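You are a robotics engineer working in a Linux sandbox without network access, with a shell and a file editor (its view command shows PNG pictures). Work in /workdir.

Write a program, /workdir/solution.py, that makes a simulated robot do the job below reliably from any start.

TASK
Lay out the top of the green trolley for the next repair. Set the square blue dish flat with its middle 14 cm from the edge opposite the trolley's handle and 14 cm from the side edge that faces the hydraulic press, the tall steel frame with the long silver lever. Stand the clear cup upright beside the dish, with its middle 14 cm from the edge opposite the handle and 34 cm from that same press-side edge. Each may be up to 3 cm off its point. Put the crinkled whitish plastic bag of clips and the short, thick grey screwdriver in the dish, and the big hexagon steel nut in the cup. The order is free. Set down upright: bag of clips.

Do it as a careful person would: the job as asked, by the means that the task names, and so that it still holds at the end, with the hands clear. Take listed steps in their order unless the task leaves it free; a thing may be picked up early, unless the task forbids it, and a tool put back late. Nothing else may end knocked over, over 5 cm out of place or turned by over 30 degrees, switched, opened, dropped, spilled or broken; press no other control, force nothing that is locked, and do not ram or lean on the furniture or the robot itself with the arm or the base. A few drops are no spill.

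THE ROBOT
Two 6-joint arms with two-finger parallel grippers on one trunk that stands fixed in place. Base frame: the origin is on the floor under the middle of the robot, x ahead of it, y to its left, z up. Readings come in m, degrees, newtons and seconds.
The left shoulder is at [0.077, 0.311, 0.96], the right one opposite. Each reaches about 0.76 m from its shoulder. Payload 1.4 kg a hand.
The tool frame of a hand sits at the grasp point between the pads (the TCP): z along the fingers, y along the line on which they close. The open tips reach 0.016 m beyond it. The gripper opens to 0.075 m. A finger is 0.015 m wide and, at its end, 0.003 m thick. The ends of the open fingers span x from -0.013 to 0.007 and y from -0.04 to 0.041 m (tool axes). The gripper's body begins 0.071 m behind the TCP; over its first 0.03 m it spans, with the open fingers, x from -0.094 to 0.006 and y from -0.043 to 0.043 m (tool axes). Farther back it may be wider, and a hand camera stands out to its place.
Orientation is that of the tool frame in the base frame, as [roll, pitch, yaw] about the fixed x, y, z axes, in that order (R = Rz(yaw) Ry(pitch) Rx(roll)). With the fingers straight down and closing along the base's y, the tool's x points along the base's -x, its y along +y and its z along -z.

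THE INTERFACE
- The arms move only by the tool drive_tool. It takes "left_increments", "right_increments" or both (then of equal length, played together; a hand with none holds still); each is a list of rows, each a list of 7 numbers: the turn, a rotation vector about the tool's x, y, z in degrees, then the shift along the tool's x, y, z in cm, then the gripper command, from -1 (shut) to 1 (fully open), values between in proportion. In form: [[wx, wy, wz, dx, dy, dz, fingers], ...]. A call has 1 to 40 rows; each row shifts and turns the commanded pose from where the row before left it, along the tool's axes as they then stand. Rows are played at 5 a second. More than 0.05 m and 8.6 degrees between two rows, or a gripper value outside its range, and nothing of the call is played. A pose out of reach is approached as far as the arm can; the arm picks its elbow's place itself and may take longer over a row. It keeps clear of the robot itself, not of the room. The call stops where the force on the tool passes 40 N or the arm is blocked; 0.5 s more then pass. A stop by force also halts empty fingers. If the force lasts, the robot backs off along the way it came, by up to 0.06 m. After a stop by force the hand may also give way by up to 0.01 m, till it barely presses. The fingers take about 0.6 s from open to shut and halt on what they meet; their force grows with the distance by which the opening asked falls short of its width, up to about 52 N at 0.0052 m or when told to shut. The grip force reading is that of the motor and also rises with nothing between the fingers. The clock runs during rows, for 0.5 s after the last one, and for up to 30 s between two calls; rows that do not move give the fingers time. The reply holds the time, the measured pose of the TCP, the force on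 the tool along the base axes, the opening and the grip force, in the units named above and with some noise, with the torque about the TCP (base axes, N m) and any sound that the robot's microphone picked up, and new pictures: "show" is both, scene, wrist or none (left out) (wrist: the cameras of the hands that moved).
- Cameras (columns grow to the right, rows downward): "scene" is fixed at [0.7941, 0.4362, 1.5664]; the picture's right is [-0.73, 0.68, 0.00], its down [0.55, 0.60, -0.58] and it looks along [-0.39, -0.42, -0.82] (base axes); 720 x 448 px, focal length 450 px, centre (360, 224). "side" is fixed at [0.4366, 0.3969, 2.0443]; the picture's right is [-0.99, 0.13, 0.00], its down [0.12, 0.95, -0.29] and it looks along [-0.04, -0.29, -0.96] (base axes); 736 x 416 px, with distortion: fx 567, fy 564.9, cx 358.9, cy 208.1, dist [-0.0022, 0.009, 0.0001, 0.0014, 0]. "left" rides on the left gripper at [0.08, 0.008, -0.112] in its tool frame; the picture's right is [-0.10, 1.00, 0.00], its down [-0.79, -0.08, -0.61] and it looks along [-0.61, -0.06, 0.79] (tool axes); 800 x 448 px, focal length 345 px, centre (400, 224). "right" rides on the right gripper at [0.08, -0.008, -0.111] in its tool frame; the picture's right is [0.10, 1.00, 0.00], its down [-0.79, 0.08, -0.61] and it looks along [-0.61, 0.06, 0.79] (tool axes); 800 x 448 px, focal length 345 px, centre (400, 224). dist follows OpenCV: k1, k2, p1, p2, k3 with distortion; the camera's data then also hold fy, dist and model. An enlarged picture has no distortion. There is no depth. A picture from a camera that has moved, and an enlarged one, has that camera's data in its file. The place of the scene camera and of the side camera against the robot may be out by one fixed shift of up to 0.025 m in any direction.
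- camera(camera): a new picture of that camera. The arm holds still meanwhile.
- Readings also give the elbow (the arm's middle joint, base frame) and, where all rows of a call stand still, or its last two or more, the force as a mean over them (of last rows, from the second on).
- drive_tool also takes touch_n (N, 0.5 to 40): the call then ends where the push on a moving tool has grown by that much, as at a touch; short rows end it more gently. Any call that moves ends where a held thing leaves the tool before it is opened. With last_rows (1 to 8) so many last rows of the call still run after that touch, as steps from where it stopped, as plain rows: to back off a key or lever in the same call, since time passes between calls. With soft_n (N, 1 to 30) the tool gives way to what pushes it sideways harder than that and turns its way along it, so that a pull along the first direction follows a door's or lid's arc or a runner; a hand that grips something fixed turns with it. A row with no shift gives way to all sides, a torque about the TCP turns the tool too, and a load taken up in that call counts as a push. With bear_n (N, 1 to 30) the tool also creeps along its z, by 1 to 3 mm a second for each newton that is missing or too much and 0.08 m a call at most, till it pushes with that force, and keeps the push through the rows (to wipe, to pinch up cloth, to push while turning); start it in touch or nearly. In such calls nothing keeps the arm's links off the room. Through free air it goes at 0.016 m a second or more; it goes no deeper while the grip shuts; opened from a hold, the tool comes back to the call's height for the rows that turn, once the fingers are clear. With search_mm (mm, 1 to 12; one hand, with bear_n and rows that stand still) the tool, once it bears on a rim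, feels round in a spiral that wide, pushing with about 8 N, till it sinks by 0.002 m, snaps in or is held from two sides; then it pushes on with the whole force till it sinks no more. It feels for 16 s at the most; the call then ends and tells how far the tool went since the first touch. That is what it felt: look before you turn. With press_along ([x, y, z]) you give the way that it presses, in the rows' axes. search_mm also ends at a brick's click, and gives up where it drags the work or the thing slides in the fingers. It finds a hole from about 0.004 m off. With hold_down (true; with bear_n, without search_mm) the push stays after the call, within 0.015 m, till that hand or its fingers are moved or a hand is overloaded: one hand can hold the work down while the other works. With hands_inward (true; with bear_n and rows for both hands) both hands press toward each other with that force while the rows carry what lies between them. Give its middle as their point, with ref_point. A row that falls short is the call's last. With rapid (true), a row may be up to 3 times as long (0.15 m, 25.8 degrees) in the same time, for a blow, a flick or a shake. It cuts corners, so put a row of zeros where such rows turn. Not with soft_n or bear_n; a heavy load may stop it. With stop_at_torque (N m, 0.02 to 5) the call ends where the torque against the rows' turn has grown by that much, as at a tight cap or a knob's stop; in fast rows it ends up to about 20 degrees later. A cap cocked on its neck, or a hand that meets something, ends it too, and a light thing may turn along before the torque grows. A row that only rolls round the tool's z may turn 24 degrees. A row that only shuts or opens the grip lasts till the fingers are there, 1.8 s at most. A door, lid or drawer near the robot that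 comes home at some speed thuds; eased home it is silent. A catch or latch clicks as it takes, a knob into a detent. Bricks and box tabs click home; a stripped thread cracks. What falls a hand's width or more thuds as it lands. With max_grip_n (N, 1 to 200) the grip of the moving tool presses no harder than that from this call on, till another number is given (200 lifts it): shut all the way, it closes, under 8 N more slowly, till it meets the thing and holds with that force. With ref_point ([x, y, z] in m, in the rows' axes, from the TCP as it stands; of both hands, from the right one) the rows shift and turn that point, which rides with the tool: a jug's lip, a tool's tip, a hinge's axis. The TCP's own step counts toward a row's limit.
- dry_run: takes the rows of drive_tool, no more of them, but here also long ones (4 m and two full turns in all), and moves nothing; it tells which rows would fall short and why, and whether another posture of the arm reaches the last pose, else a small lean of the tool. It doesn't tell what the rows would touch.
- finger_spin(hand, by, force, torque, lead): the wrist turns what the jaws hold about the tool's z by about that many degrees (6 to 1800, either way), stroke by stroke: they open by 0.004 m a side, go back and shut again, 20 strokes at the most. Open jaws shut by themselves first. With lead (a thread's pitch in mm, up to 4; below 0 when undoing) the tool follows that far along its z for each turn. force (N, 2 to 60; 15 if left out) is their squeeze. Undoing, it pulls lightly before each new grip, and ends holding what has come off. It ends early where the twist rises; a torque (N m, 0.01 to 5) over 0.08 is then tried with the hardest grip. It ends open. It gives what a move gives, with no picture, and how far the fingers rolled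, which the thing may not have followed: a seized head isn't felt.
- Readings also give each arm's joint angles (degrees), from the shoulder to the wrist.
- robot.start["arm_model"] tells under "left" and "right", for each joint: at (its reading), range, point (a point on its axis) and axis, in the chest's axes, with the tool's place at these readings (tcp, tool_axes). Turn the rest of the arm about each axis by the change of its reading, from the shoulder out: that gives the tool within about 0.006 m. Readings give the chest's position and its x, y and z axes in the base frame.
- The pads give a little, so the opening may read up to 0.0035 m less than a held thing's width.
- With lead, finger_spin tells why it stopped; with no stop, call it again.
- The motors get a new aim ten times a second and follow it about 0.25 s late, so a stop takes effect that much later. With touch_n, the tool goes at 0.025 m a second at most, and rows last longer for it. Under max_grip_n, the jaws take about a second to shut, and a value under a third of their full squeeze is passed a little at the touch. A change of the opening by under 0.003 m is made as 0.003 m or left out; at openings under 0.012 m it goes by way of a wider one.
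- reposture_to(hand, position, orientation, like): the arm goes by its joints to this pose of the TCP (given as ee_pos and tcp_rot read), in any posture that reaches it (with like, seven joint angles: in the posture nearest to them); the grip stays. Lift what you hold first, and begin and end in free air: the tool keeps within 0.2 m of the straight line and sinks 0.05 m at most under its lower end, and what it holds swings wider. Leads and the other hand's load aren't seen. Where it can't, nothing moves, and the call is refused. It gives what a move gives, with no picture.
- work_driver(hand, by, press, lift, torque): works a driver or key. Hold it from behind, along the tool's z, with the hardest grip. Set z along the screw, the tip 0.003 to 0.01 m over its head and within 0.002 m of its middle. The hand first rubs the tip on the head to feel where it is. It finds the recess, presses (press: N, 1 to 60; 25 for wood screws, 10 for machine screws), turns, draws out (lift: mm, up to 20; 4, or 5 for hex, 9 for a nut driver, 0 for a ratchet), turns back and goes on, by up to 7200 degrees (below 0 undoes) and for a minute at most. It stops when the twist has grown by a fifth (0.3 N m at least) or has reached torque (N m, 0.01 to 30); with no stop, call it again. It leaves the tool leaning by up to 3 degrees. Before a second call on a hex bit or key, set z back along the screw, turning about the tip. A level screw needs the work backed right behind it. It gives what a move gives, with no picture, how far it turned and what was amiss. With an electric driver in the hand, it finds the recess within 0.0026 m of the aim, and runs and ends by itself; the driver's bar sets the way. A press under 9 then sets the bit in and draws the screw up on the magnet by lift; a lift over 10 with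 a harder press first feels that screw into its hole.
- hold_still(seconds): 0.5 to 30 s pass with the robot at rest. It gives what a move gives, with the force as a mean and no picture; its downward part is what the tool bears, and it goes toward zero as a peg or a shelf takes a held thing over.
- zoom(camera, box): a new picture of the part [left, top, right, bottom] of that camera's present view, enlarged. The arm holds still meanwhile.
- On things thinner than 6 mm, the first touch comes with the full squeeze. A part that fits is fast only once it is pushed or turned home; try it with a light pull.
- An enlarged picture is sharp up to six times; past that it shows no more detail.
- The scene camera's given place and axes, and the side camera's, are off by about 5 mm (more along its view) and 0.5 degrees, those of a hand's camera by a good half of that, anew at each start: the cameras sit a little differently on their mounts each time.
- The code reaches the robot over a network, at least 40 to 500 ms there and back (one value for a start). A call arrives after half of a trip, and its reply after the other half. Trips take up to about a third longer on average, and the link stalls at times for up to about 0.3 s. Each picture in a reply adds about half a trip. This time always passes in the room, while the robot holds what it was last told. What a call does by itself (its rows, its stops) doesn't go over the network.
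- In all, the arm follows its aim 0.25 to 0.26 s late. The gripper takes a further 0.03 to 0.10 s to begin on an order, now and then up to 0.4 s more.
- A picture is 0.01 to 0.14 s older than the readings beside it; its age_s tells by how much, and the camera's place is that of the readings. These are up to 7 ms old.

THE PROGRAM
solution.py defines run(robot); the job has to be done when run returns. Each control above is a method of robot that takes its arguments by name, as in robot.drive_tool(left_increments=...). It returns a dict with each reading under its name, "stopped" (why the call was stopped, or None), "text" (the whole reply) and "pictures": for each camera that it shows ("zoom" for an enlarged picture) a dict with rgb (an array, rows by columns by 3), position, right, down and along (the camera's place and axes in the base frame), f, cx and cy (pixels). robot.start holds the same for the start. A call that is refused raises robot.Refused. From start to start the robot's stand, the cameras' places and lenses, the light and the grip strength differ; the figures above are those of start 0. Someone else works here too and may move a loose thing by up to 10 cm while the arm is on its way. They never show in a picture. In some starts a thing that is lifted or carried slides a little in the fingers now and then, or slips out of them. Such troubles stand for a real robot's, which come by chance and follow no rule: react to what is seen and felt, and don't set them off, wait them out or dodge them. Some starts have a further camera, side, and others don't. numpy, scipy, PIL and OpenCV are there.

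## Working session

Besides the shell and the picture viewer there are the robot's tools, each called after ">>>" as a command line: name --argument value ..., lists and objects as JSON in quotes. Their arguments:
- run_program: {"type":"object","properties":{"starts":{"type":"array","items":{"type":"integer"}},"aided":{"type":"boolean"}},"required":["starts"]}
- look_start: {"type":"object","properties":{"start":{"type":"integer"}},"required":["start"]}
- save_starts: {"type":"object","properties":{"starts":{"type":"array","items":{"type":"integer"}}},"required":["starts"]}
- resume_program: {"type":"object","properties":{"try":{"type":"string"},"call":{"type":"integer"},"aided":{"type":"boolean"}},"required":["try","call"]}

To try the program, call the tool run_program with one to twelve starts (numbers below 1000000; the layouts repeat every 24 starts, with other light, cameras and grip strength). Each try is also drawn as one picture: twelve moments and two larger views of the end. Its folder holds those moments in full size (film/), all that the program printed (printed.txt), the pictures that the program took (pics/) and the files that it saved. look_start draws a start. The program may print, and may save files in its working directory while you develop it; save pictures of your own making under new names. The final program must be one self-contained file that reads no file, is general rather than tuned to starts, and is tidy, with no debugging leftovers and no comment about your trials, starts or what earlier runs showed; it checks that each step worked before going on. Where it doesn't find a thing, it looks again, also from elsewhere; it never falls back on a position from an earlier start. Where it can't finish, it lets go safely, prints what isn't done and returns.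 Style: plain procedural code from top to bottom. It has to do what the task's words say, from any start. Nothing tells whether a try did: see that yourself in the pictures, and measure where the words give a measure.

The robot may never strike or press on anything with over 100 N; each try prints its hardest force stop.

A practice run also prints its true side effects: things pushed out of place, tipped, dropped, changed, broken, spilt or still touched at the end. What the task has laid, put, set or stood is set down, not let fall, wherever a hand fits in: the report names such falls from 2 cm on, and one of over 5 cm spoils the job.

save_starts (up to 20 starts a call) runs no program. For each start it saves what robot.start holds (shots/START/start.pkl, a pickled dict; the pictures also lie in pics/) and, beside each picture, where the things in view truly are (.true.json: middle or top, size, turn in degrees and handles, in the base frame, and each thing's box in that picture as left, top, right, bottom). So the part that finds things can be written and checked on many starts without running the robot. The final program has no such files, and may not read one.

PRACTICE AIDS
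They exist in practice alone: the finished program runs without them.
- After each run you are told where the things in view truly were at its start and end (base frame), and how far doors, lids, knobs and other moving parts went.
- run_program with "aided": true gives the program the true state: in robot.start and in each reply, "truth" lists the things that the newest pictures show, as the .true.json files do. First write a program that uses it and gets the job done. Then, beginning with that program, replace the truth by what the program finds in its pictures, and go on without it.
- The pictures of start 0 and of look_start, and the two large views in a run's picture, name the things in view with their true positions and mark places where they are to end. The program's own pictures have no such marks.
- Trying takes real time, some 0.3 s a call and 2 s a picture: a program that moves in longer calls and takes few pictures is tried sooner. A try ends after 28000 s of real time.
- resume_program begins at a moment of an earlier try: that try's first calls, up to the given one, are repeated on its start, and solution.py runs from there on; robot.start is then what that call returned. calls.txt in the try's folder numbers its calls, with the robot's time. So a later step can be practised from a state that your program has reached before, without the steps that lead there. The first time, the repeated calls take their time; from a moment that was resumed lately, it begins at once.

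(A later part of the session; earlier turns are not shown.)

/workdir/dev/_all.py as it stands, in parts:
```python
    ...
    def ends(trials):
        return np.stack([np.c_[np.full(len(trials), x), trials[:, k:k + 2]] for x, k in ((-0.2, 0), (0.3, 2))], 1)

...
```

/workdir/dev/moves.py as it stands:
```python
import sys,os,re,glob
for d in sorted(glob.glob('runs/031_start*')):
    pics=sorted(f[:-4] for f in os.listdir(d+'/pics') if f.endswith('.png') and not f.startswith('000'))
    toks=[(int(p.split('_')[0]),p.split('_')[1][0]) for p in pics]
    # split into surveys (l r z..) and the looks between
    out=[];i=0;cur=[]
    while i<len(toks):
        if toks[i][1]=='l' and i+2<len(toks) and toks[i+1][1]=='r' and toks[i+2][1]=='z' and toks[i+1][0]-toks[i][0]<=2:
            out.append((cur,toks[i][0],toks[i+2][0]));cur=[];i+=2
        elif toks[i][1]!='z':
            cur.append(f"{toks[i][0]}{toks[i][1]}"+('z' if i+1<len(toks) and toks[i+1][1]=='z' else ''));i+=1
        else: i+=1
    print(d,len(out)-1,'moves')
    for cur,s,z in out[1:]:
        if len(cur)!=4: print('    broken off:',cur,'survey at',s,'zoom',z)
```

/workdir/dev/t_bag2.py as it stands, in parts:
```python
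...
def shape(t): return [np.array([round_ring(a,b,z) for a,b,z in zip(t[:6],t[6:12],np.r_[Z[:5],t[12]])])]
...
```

>>> run_program --starts '[500,501,502,503,504,505,506,507,508,509,510,511]'

```text
start 500: the program ran to its end; ended at 381 s after 212 calls; force stops 0; side effects: none; picture: runs/033_start500/film.png
truly, at the start (base frame, m): weight tray middle [0.6, 0.12, 0.737], turned 0.0 degrees; tool trolley top tray top [0.515, -0.015, 0.725], turned 0.0 degrees; bag of clips middle [0.449, -0.151, 0.778], turned 90.0 degrees; weight tray top [0.6, 0.12, 0.728], turned 0.0 degrees; mixing cup middle [0.55, -0.08, 0.775], turned 0.0 degrees; nut middle [0.34, -0.15, 0.738], turned 0.0 degrees; stubby screwdriver middle [0.432, -0.228, 0.743], turned 4.0 degrees; hydraulic press pump lever middle [0.656, 0.302, 0.87], turned to -0.0 degrees (shut 0.0, open 20.0)
truly, at the end (base frame, m): weight tray middle [0.41, 0.114, 0.737], turned 0.0 degrees; tool trolley top tray top [0.515, -0.015, 0.725], turned 0.0 degrees; bag of clips middle [0.409, 0.166, 0.782], turned 88.0 degrees; weight tray top [0.41, 0.114, 0.728], turned 0.0 degrees; mixing cup middle [0.407, -0.091, 0.775], turned -9.0 degrees; nut middle [0.414, -0.085, 0.742], turned -7.0 degrees; stubby screwdriver middle [0.408, 0.065, 0.747], turned 0.0 degrees; hydraulic press pump lever middle [0.656, 0.302, 0.87], turned to -0.0 degrees (shut 0.0, open 20.0)
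truly, parts that move: hydraulic press pump lever turns from 0 (shut) to 20 (open) degrees: -0 at the start, -0 to -0 on the way, -0 at the end; hydraulic press release knob turns from 0 (shut) to 90 (open) degrees: 0 at the start, 0 to 0 on the way, 0 at the end

start 501: the program ran to its end; ended at 310 s after 185 calls; force stops 0; side effects: none; picture: runs/033_start501/film.png
truly, at the start (base frame, m): weight tray middle [0.6, 0.12, 0.737], turned 0.0 degrees; tool trolley top tray top [0.515, -0.015, 0.725], turned 0.0 degrees; bag of clips middle [0.449, -0.151, 0.778], turned 90.0 degrees; weight tray top [0.6, 0.12, 0.728], turned 0.0 degrees; mixing cup middle [0.55, -0.08, 0.775], turned 0.0 degrees; nut middle [0.34, -0.15, 0.738], turned 0.0 degrees; stubby screwdriver middle [0.432, -0.228, 0.743], turned 4.0 degrees; hydraulic press pump lever middle [0.656, 0.302, 0.87], turned to -0.0 degrees (shut 0.0, open 20.0); open carton middle [0.645, -0.225, 0.792], turned 2.0 degrees; worn brake pad middle [0.645, -0.229, 0.751], turned 2.0 degrees
truly, at the end (base frame, m): weight tray middle [0.411, 0.11, 0.737], turned 0.0 degrees; tool trolley top tray top [0.515, -0.015, 0.725], turned 0.0 degrees; bag of clips middle [0.412, 0.161, 0.782], turned 89.0 degrees; weight tray top [0.411, 0.11, 0.728], turned 0.0 degrees; mixing cup middle [0.41, -0.088, 0.775], turned -3.0 degrees; nut middle [0.416, -0.085, 0.742], turned 1.0 degrees; stubby screwdriver middle [0.411, 0.061, 0.747], turned 0.0 degrees; hydraulic press pump lever middle [0.656, 0.302, 0.87], turned to -0.0 degrees (shut 0.0, open 20.0)
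truly, parts that move: hydraulic press pump lever turns from 0 (shut) to 20 (open) degrees: -0 at the start, -0 to -0 on the way, -0 at the end; hydraulic press release knob turns from 0 (shut) to 90 (open) degrees: 0 at the start, 0 to 0 on the way, 0 at the end

start 502: the program ran to its end; ended at 314 s after 167 calls; force stops 0; side effects: none; picture: runs/033_start502/film.png
truly, at the start (base frame, m): weight tray middle [0.6, 0.12, 0.737], turned 0.0 degrees; tool trolley top tray top [0.515, -0.015, 0.725], turned 0.0 degrees; bag of clips middle [0.449, -0.151, 0.778], turned 90.0 degrees; weight tray top [0.6, 0.12, 0.728], turned 0.0 degrees; mixing cup middle [0.55, -0.08, 0.775], turned 0.0 degrees; nut middle [0.34, -0.15, 0.738], turned 0.0 degrees; stubby screwdriver middle [0.432, -0.228, 0.743], turned 4.0 degrees; hydraulic press pump lever middle [0.656, 0.302, 0.87], turned to -0.0 degrees (shut 0.0, open 20.0); open carton middle [0.645, -0.225, 0.792], turned 2.0 degrees; worn brake pad middle [0.645, -0.229, 0.751], turned 2.0 degrees
truly, at the end (base frame, m): weight tray middle [0.411, 0.111, 0.737], turned 0.0 degrees; tool trolley top tray top [0.515, -0.015, 0.725], turned 0.0 degrees; bag of clips middle [0.413, 0.163, 0.782], turned 89.0 degrees; weight tray top [0.411, 0.111, 0.728], turned 0.0 degrees; mixing cup middle [0.407, -0.088, 0.775], turned -7.0 degrees; nut middle [0.403, -0.076, 0.743], turned -4.0 degrees; stubby screwdriver middle [0.409, 0.061, 0.747], turned 0.0 degrees; hydraulic press pump lever middle [0.656, 0.302, 0.87], turned to -0.0 degrees (shut 0.0, open 20.0)
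truly, parts that move: hydraulic press pump lever turns from 0 (shut) to 20 (open) degrees: -0 at the start, -0 to -0 on the way, -0 at the end; hydraulic press release knob turns from 0 (shut) to 90 (open) degrees: 0 at the start, 0 to 0 on the way, 0 at the end

start 503: the program ran to its end; ended at 345 s after 210 calls; force stops 0; side effects: none; picture: runs/033_start503/film.png
truly, at the start (base frame, m): weight tray middle [0.6, 0.12, 0.737], turned 0.0 degrees; tool trolley top tray top [0.515, -0.015, 0.725], turned 0.0 degrees; bag of clips middle [0.449, -0.151, 0.778], turned 90.0 degrees; weight tray top [0.6, 0.12, 0.728], turned 0.0 degrees; mixing cup middle [0.55, -0.08, 0.775], turned 0.0 degrees; nut middle [0.34, -0.15, 0.738], turned 0.0 degrees; stubby screwdriver middle [0.432, -0.228, 0.743], turned 4.0 degrees; hydraulic press pump lever middle [0.656, 0.302, 0.87], turned to -0.0 degrees (shut 0.0, open 20.0); open carton middle [0.645, -0.225, 0.792], turned 2.0 degrees
truly, at the end (base frame, m): weight tray middle [0.409, 0.109, 0.737], turned 0.0 degrees; tool trolley top tray top [0.515, -0.015, 0.725], turned 0.0 degrees; bag of clips middle [0.413, 0.158, 0.782], turned 87.0 degrees; weight tray top [0.409, 0.109, 0.728], turned 0.0 degrees; mixing cup middle [0.408, -0.09, 0.775], turned -5.0 degrees; nut middle [0.421, -0.091, 0.743], turned 10.0 degrees; stubby screwdriver middle [0.402, 0.057, 0.747], turned 0.0 degrees; hydraulic press pump lever middle [0.656, 0.302, 0.87], turned to -0.0 degrees (shut 0.0, open 20.0)
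truly, parts that move: hydraulic press pump lever turns from 0 (shut) to 20 (open) degrees: -0 at the start, -0 to -0 on the way, -0 at the end; hydraulic press release knob turns from 0 (shut) to 90 (open) degrees: 0 at the start, 0 to 0 on the way, 0 at the end

start 504: the program ran to its end; ended at 330 s after 198 calls; force stops 0; side effects: none; picture: runs/033_start504/film.png
truly, at the start (base frame, m): weight tray middle [0.6, 0.17, 0.737], turned 0.0 degrees; tool trolley top tray top [0.515, 0.035, 0.725], turned 0.0 degrees; bag of clips middle [0.449, -0.101, 0.778], turned 90.0 degrees; weight tray top [0.6, 0.17, 0.728], turned 0.0 degrees; mixing cup middle [0.55, -0.03, 0.775], turned 0.0 degrees; nut middle [0.34, -0.1, 0.738], turned 0.0 degrees; stubby screwdriver middle [0.432, -0.178, 0.743], turned 4.0 degrees; open carton middle [0.645, -0.175, 0.792], turned 2.0 degrees; worn brake pad middle [0.645, -0.179, 0.751], turned 2.0 degrees; hydraulic press pump lever middle [0.656, 0.352, 0.87], turned to -0.0 degrees (shut 0.0, open 20.0)
truly, at the end (base frame, m): weight tray middle [0.411, 0.16, 0.737], turned 0.0 degrees; tool trolley top tray top [0.515, 0.035, 0.725], turned 0.0 degrees; bag of clips middle [0.413, 0.209, 0.782], turned 88.0 degrees; weight tray top [0.411, 0.16, 0.728], turned 0.0 degrees; mixing cup middle [0.406, -0.039, 0.775], turned -4.0 degrees; nut middle [0.401, -0.038, 0.742], turned 20.0 degrees; stubby screwdriver middle [0.406, 0.11, 0.747], turned 0.0 degrees; hydraulic press pump lever middle [0.656, 0.352, 0.87], turned to -0.0 degrees (shut 0.0, open 20.0)
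truly, parts that move: hydraulic press pump lever turns from 0 (shut) to 20 (open) degrees: -0 at the start, -0 to -0 on the way, -0 at the end; hydraulic press release knob turns from 0 (shut) to 90 (open) degrees: 0 at the start, 0 to 0 on the way, 0 at the end

start 505: the program ran to its end; ended at 311 s after 166 calls; force stops 0; side effects: none; picture: runs/033_start505/film.png
truly, at the start (base frame, m): weight tray middle [0.65, 0.12, 0.737], turned 0.0 degrees; tool trolley top tray top [0.565, -0.015, 0.725], turned 0.0 degrees; bag of clips middle [0.499, -0.151, 0.778], turned 90.0 degrees; weight tray top [0.65, 0.12, 0.728], turned 0.0 degrees; mixing cup middle [0.6, -0.08, 0.775], turned 0.0 degrees; nut middle [0.39, -0.15, 0.738], turned 0.0 degrees; stubby screwdriver middle [0.482, -0.228, 0.743], turned 4.0 degrees
truly, at the end (base frame, m): weight tray middle [0.45, 0.113, 0.737], turned 0.0 degrees; tool trolley top tray top [0.565, -0.015, 0.725], turned 0.0 degrees; bag of clips middle [0.451, 0.167, 0.782], turned 97.0 degrees; weight tray top [0.45, 0.113, 0.728], turned 0.0 degrees; mixing cup middle [0.46, -0.091, 0.775], turned 1.0 degrees; nut middle [0.445, -0.098, 0.743], turned -68.0 degrees; stubby screwdriver middle [0.448, 0.069, 0.747], turned 0.0 degrees
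truly, parts that move: hydraulic press pump lever turns from 0 (shut) to 20 (open) degrees: -0 at the start, -0 to -0 on the way, -0 at the end; hydraulic press release knob turns from 0 (shut) to 90 (open) degrees: 0 at the start, 0 to 0 on the way, 0 at the end

start 506: the program ran to its end; ended at 350 s after 167 calls; force stops 0; side effects: none; picture: runs/033_start506/film.png
truly, at the start (base frame, m): weight tray middle [0.6, 0.12, 0.737], turned 0.0 degrees; tool trolley top tray top [0.515, -0.015, 0.725], turned 0.0 degrees; bag of clips middle [0.449, -0.151, 0.778], turned 90.0 degrees; weight tray top [0.6, 0.12, 0.728], turned 0.0 degrees; mixing cup middle [0.55, -0.08, 0.775], turned 0.0 degrees; nut middle [0.34, -0.15, 0.738], turned 0.0 degrees; stubby screwdriver middle [0.432, -0.228, 0.743], turned 4.0 degrees; hydraulic press pump lever middle [0.656, 0.302, 0.87], turned to -0.0 degrees (shut 0.0, open 20.0); open carton middle [0.645, -0.225, 0.792], turned 2.0 degrees; worn brake pad middle [0.645, -0.229, 0.751], turned 2.0 degrees
truly, at the end (base frame, m): weight tray middle [0.414, 0.111, 0.737], turned -1.0 degrees; tool trolley top tray top [0.515, -0.015, 0.725], turned 0.0 degrees; bag of clips middle [0.419, 0.164, 0.782], turned 87.0 degrees; weight tray top [0.414, 0.111, 0.728], turned -1.0 degrees; mixing cup middle [0.409, -0.087, 0.775], turned -3.0 degrees; nut middle [0.42, -0.089, 0.742], turned 4.0 degrees; stubby screwdriver middle [0.413, 0.069, 0.747], turned -1.0 degrees; hydraulic press pump lever middle [0.656, 0.302, 0.87], turned to -0.0 degrees (shut 0.0, open 20.0)
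truly, parts that move: hydraulic press pump lever turns from 0 (shut) to 20 (open) degrees: -0 at the start, -0 to -0 on the way, -0 at the end; hydraulic press release knob turns from 0 (shut) to 90 (open) degrees: 0 at the start, 0 to 0 on the way, 0 at the end

start 507: the program ran to its end; ended at 360 s after 215 calls; force stops 0; side effects: none; picture: runs/033_start507/film.png
truly, at the start (base frame, m): weight tray middle [0.6, 0.17, 0.737], turned 0.0 degrees; tool trolley top tray top [0.515, 0.035, 0.725], turned 0.0 degrees; bag of clips middle [0.449, -0.101, 0.778], turned 90.0 degrees; weight tray top [0.6, 0.17, 0.728], turned 0.0 degrees; mixing cup middle [0.55, -0.03, 0.775], turned 0.0 degrees; nut middle [0.34, -0.1, 0.738], turned 0.0 degrees; stubby screwdriver middle [0.432, -0.178, 0.743], turned 4.0 degrees; hydraulic press pump lever middle [0.656, 0.352, 0.87], turned to -0.0 degrees (shut 0.0, open 20.0)
truly, at the end (base frame, m): weight tray middle [0.415, 0.16, 0.737], turned 0.0 degrees; tool trolley top tray top [0.515, 0.035, 0.725], turned 0.0 degrees; bag of clips middle [0.365, 0.165, 0.782], turned 179.0 degrees; weight tray top [0.415, 0.16, 0.728], turned 0.0 degrees; mixing cup middle [0.41, -0.04, 0.775], turned -4.0 degrees; nut middle [0.408, -0.034, 0.742], turned 31.0 degrees; stubby screwdriver middle [0.459, 0.161, 0.747], turned 90.0 degrees
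truly, parts that move: hydraulic press pump lever turns from 0 (shut) to 20 (open) degrees: -0 at the start, -0 to -0 on the way, -0 at the end; hydraulic press release knob turns from 0 (shut) to 90 (open) degrees: 0 at the start, 0 to 0 on the way, 0 at the end

start 508: the program ran to its end; ended at 326 s after 189 calls; force stops 0; side effects: none; picture: runs/033_start508/film.png
truly, at the start (base frame, m): weight tray middle [0.65, 0.12, 0.737], turned 0.0 degrees; tool trolley top tray top [0.565, -0.015, 0.725], turned 0.0 degrees; bag of clips middle [0.499, -0.151, 0.778], turned 90.0 degrees; weight tray top [0.65, 0.12, 0.728], turned 0.0 degrees; mixing cup middle [0.6, -0.08, 0.775], turned 0.0 degrees; nut middle [0.39, -0.15, 0.738], turned 0.0 degrees; stubby screwdriver middle [0.482, -0.228, 0.743], turned 4.0 degrees
truly, at the end (base frame, m): weight tray middle [0.464, 0.111, 0.737], turned 0.0 degrees; tool trolley top tray top [0.565, -0.015, 0.725], turned 0.0 degrees; bag of clips middle [0.469, 0.165, 0.782], turned 88.0 degrees; weight tray top [0.464, 0.111, 0.728], turned 0.0 degrees; mixing cup middle [0.456, -0.089, 0.775], turned -7.0 degrees; nut middle [0.454, -0.076, 0.742], turned -4.0 degrees; stubby screwdriver middle [0.467, 0.071, 0.747], turned 1.0 degrees
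truly, parts that move: hydraulic press pump lever turns from 0 (shut) to 20 (open) degrees: -0 at the start, -0 to -0 on the way, -0 at the end; hydraulic press release knob turns from 0 (shut) to 90 (open) degrees: 0 at the start, 0 to 0 on the way, 0 at the end

start 509: the program ran to its end; ended at 293 s after 174 calls; force stops 0; side effects: none; picture: runs/033_start509/film.png
truly, at the start (base frame, m): weight tray middle [0.6, 0.12, 0.737], turned 0.0 degrees; tool trolley top tray top [0.515, -0.015, 0.725], turned 0.0 degrees; bag of clips middle [0.449, -0.151, 0.778], turned 90.0 degrees; weight tray top [0.6, 0.12, 0.728], turned 0.0 degrees; mixing cup middle [0.55, -0.08, 0.775], turned 0.0 degrees; nut middle [0.34, -0.15, 0.738], turned 0.0 degrees; stubby screwdriver middle [0.432, -0.228, 0.743], turned 4.0 degrees; hydraulic press pump lever middle [0.656, 0.302, 0.87], turned to -0.0 degrees (shut 0.0, open 20.0); open carton middle [0.645, -0.225, 0.792], turned 2.0 degrees; worn brake pad middle [0.645, -0.229, 0.751], turned 2.0 degrees
truly, at the end (base frame, m): weight tray middle [0.414, 0.109, 0.737], turned -1.0 degrees; tool trolley top tray top [0.515, -0.015, 0.725], turned 0.0 degrees; bag of clips middle [0.416, 0.161, 0.782], turned 87.0 degrees; weight tray top [0.414, 0.109, 0.728], turned -1.0 degrees; mixing cup middle [0.407, -0.083, 0.775], turned -5.0 degrees; nut middle [0.391, -0.082, 0.742], turned 1.0 degrees; stubby screwdriver middle [0.412, 0.069, 0.747], turned -1.0 degrees; hydraulic press pump lever middle [0.656, 0.302, 0.87], turned to -0.0 degrees (shut 0.0, open 20.0)
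truly, parts that move: hydraulic press pump lever turns from 0 (shut) to 20 (open) degrees: -0 at the start, -0 to -0 on the way, -0 at the end; hydraulic press release knob turns from 0 (shut) to 90 (open) degrees: 0 at the start, 0 to 0 on the way, 0 at the end

start 510: the program ran to its end; ended at 358 s after 208 calls; force stops 0; side effects: none; picture: runs/033_start510/film.png
truly, at the start (base frame, m): weight tray middle [0.6, 0.17, 0.737], turned 0.0 degrees; tool trolley top tray top [0.515, 0.035, 0.725], turned 0.0 degrees; bag of clips middle [0.449, -0.101, 0.778], turned 90.0 degrees; weight tray top [0.6, 0.17, 0.728], turned 0.0 degrees; mixing cup middle [0.55, -0.03, 0.775], turned 0.0 degrees; nut middle [0.34, -0.1, 0.738], turned 0.0 degrees; stubby screwdriver middle [0.432, -0.178, 0.743], turned 4.0 degrees; hydraulic press pump lever middle [0.656, 0.352, 0.87], turned to -0.0 degrees (shut 0.0, open 20.0)
truly, at the end (base frame, m): weight tray middle [0.417, 0.155, 0.737], turned 1.0 degrees; tool trolley top tray top [0.515, 0.035, 0.725], turned 0.0 degrees; bag of clips middle [0.419, 0.206, 0.782], turned 89.0 degrees; weight tray top [0.417, 0.155, 0.728], turned 1.0 degrees; mixing cup middle [0.416, -0.039, 0.775], turned -2.0 degrees; nut middle [0.413, -0.034, 0.742], turned -15.0 degrees; stubby screwdriver middle [0.414, 0.105, 0.747], turned 0.0 degrees; hydraulic press pump lever middle [0.656, 0.352, 0.87], turned to -0.0 degrees (shut 0.0, open 20.0)
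truly, parts that move: hydraulic press pump lever turns from 0 (shut) to 20 (open) degrees: -0 at the start, -0 to -0 on the way, -0 at the end; hydraulic press release knob turns from 0 (shut) to 90 (open) degrees: 0 at the start, 0 to 0 on the way, 0 at the end

start 511: the program ran to its end; ended at 297 s after 172 calls; force stops 0; side effects: none; picture: runs/033_start511/film.png
truly, at the start (base frame, m): weight tray middle [0.65, 0.12, 0.737], turned 0.0 degrees; tool trolley top tray top [0.565, -0.015, 0.725], turned 0.0 degrees; bag of clips middle [0.499, -0.151, 0.778], turned 90.0 degrees; weight tray top [0.65, 0.12, 0.728], turned 0.0 degrees; mixing cup middle [0.6, -0.08, 0.775], turned 0.0 degrees; nut middle [0.39, -0.15, 0.738], turned 0.0 degrees; stubby screwdriver middle [0.482, -0.228, 0.743], turned 4.0 degrees
truly, at the end (base frame, m): weight tray middle [0.464, 0.111, 0.737], turned 1.0 degrees; tool trolley top tray top [0.565, -0.015, 0.725], turned 0.0 degrees; bag of clips middle [0.464, 0.17, 0.782], turned 90.0 degrees; weight tray top [0.464, 0.111, 0.728], turned 1.0 degrees; mixing cup middle [0.456, -0.087, 0.775], turned -4.0 degrees; nut middle [0.441, -0.077, 0.742], turned -5.0 degrees; stubby screwdriver middle [0.462, 0.066, 0.747], turned 1.0 degrees
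truly, parts that move: hydraulic press pump lever turns from 0 (shut) to 20 (open) degrees: -0 at the start, -0 to -0 on the way, -0 at the end; hydraulic press release knob turns from 0 (shut) to 90 (open) degrees: 0 at the start, 0 to 0 on the way, 0 at the end
```

```bash
cd /workdir; cat runs/033_start*/printed.txt; sed -i 's/031_start/033_start/' dev/moves.py; python dev/moves.py; python - <<'EOF'
import numpy as np
R={500:((.515,-.015),(.41,.114),(.407,-.091)),501:((.515,-.015),(.411,.11),(.41,-.088)),502:((.515,-.015),(.411,.111),(.407,-.088)),503:((.515,-.015),(.409,.109),(.408,-.09)),504:((.515,.035),(.411,.16),(.406,-.039)),505:((.565,-.015),(.45,.113),(.46,-.091)),506:((.515,-.015),(.414,.111),(.409,-.087)),507:((.515,.035),(.415,.16),(.41,-.04)),508:((.565,-.015),(.464,.111),(.456,-.089)),509:((.515,-.015),(.414,.109),(.407,-.083)),510:((.515,.035),(.417,.155),(.416,-.039)),511:((.565,-.015),(.464,.111),(.456,-.087))}
for s,(c,d,u) in R.items():
    print(s, round(100*np.linalg.norm(np.subtract(d,c)-[-.11,.13]),1), round(100*np.linalg.norm(np.subtract(u,c)-[-.11,-.07]),1))
import cv2,glob
ims=[]
for s in R:
    im=cv2.imread(f'runs/033_start{s}/film.png')[400:600,960:1280]
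    im=cv2.resize(im,(400,250)); cv2.putText(im,str(s),(330,20),0,0.7,(0,255,255),2); ims.append(im)
cv2.imwrite('/tmp/ends.png',np.vstack([np.hstack(ims[i:i+4]) for i in (0,4,8)]))
EOF
```

```text
runs/033_start500 7 moves
    broken off: ['165rz', '170rz'] survey at 177 zoom 179
runs/033_start501 6 moves
    broken off: ['13lz', '17lz'] survey at 26 zoom 28
runs/033_start502 5 moves
runs/033_start503 7 moves
    broken off: ['54rz', '58rz', '65r'] survey at 75 zoom 77
    broken off: ['119rz', '123rz'] survey at 130 zoom 132
runs/033_start504 6 moves
    broken off: ['135rz', '140rz'] survey at 147 zoom 149
runs/033_start505 5 moves
runs/033_start506 5 moves
runs/033_start507 7 moves
    broken off: ['56lz', '60lz', '67l'] survey at 78 zoom 81
    broken off: ['85lz', '89lz'] survey at 99 zoom 101
runs/033_start508 6 moves
    broken off: ['13lz', '18lz'] survey at 26 zoom 28
runs/033_start509 5 moves
runs/033_start510 7 moves
    broken off: ['135rz', '139rz'] survey at 146 zoom 148
    broken off: ['185lz', '189lz', '194l'] survey at 203 zoom 205
runs/033_start511 5 moves
500 0.5 0.6
501 0.8 0.6
502 0.7 0.4
503 0.7 0.6
504 0.8 0.4
505 0.5 0.8
506 1.0 0.4
507 1.1 0.7
508 1.0 0.4
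509 1.1 0.3
510 1.6 1.2
511 1.0 0.2
```

View /tmp/ends.png

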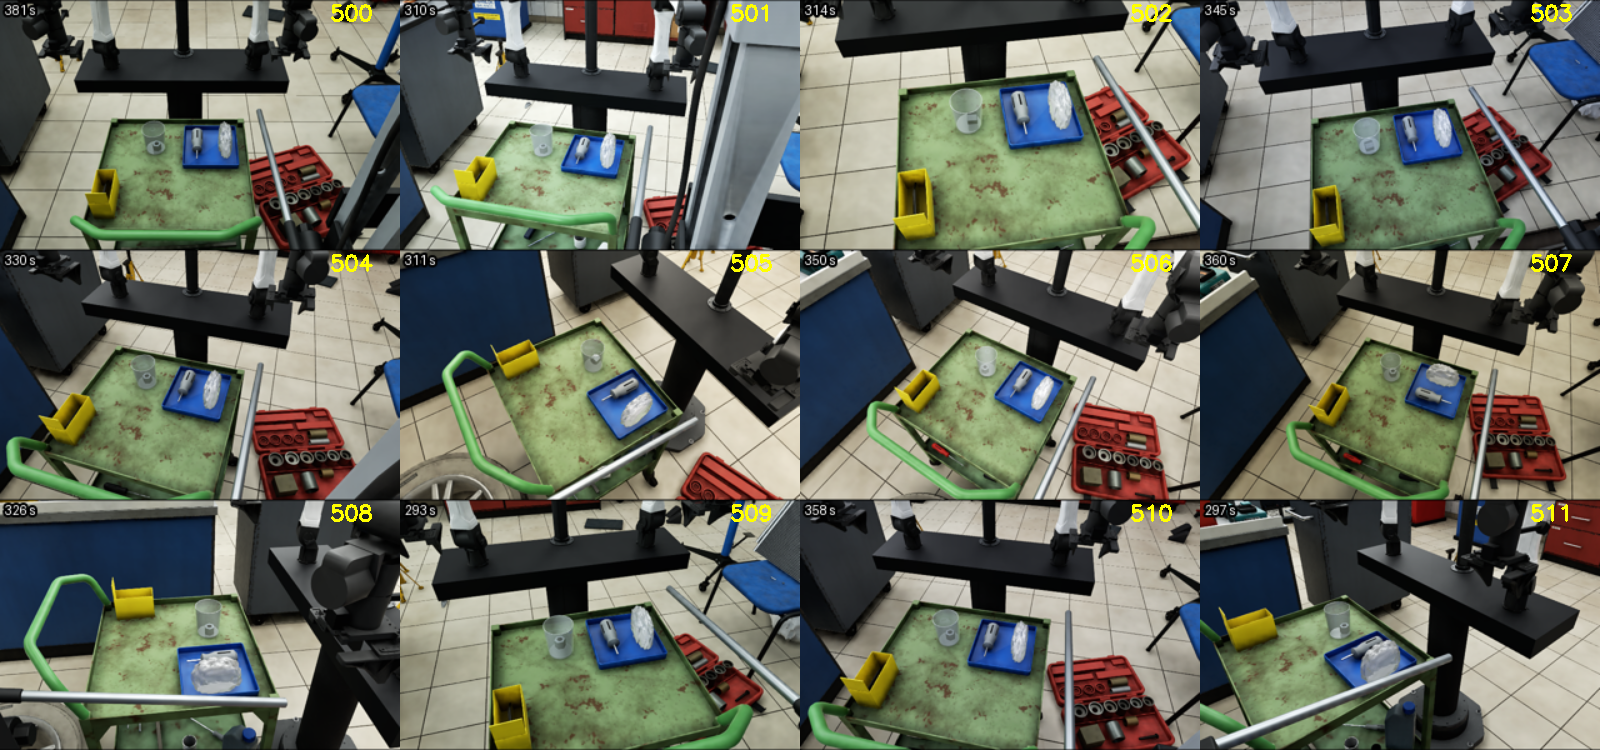

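```bash
cd /workdir; python - <<'EOF'
import os,cv2,numpy as np
def pics(s): return sorted(f for f in os.listdir(f'runs/033_start{s}/pics') if f.endswith('.png') and not f.startswith('000'))
cases=[(500,165,170,179),(501,13,17,28),(503,54,65,77),(503,119,123,132),(504,135,140,149),(507,56,67,81),(507,85,89,101),(508,13,18,28),(510,135,139,148),(510,185,194,205)]
def tile(s,f):
    im=cv2.imread(f'runs/033_start{s}/pics/{f}'); k=min(320/im.shape[1],220/im.shape[0]); im=cv2.resize(im,None,fx=k,fy=k,interpolation=cv2.INTER_AREA)
    c=np.zeros((220,320,3),np.uint8); c[:im.shape[0],:im.shape[1]]=im; cv2.putText(c,f'{s} {f}',(4,16),0,0.5,(0,255,255),2); return c
rows=[]
for s,a,w,z in cases:
    P=pics(s); n=lambda f:int(f[:3])
    i=[k for k,f in enumerate(P) if n(f)==a][0]-1
    while 'zoom' in P[i-1]: i-=1
    rows.append(np.hstack([tile(s,P[i])]+[tile(s,[f for f in P if n(f)==k][0]) for k in (w,z)]))
cv2.imwrite('/tmp/br.png',np.vstack([np.hstack(rows[i:i+2]) for i in range(0,10,2)]))
print(' '.join(f[:5] for f in pics(500)))
EOF
for p in "503 44 66" "507 44 84" "510 148 172"; do set -- $p; echo $1; sed -n $2,$3p runs/033_start$1/calls.txt | awk '{printf "%s:%.1f%s ", $1,$2-p,substr($4,1,1); p=$2}'; echo; done
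```

```text
001_z 003_z 007_l 008_r 009_z 011_z 014_l 015_z 016_z 019_l 020_z 021_z 025_l 034_l 035_z 036_z 048_l 049_r 050_z 051_z 054_r 055_z 056_z 058_r 060_z 061_z 065_r 072_r 073_z 074_z 088_l 089_r 090_z 091_z 094_r 095_z 096_z 098_r 099_z 100_z 104_r 110_r 111_z 112_z 125_l 126_r 127_z 129_z 131_r 133_z 134_z 136_r 137_z 138_z 142_r 147_r 148_z 149_z 160_l 161_r 162_z 163_z 165_r 166_z 168_z 170_r 171_z 172_z 177_l 178_r 179_z 180_z 182_r 183_z 184_z 187_r 188_z 189_z 192_r 198_r 199_z 200_z 210_l 211_r 212_z 213_z 215_r 216_z 217_z 219_r 221_z 222_z 225_r 230_r 231_z 232_z 245_l 247_r 248_z 249_z
503
44:87.9z 45:0.2z 46:2.5d 47:0.8d 48:0.3z 49:0.2z 50:1.9d 51:3.5d 52:0.8d 53:1.2d 54:3.0d 55:2.9d 56:1.6d 57:1.8d 58:1.4d 59:3.2d 60:0.8d 61:1.1d 62:0.4z 63:0.2z 64:8.6d 65:0.8d 66:0.3z 
507
44:87.8d 45:0.3z 46:0.1z 47:2.4d 48:0.7d 49:0.4z 50:0.2z 51:1.8d 52:1.0d 53:3.7d 54:0.7d 55:1.2d 56:3.0d 57:2.6d 58:2.3d 59:1.8d 60:1.5d 61:4.7d 62:0.8d 63:1.0d 64:0.3z 65:0.1z 66:8.9d 67:0.8d 68:0.2z 69:0.2z 70:2.7d 71:0.7d 72:0.3z 73:0.1z 74:1.9d 75:2.3d 76:1.8d 77:1.5d 78:4.8d 79:0.8d 80:0.9d 81:0.3z 82:0.2z 83:8.2d 84:0.8d 
510
148:255.9d 149:4.2d 150:0.8d 151:1.1d 152:0.4z 153:0.2z 154:11.2d 155:0.8d 156:0.4z 157:0.2z 158:3.5d 159:0.9d 160:0.3z 161:0.2z 162:2.0d 163:1.5d 164:0.8d 165:1.1d 166:2.2d 167:3.6d 168:1.4d 169:1.9d 170:1.7d 171:6.7d 172:0.8d 
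```

View /tmp/br.png

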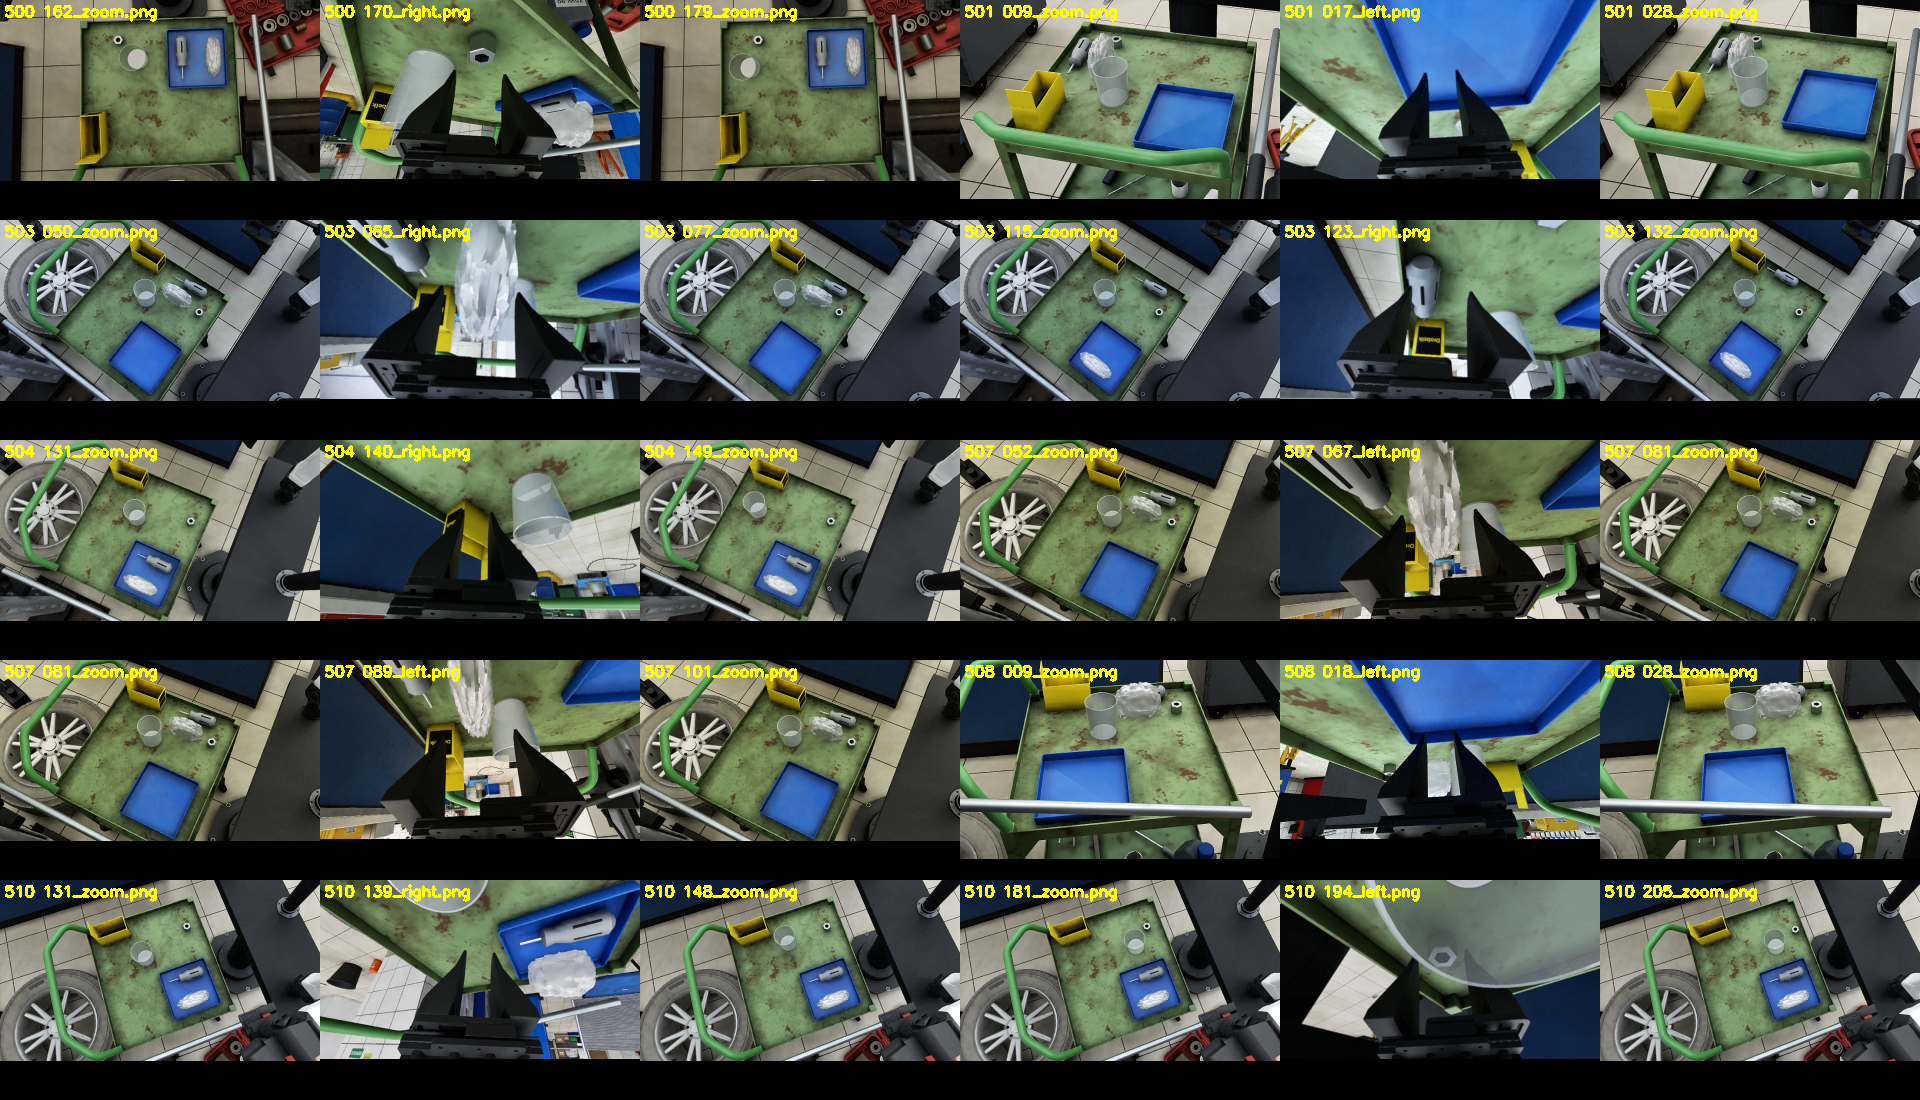

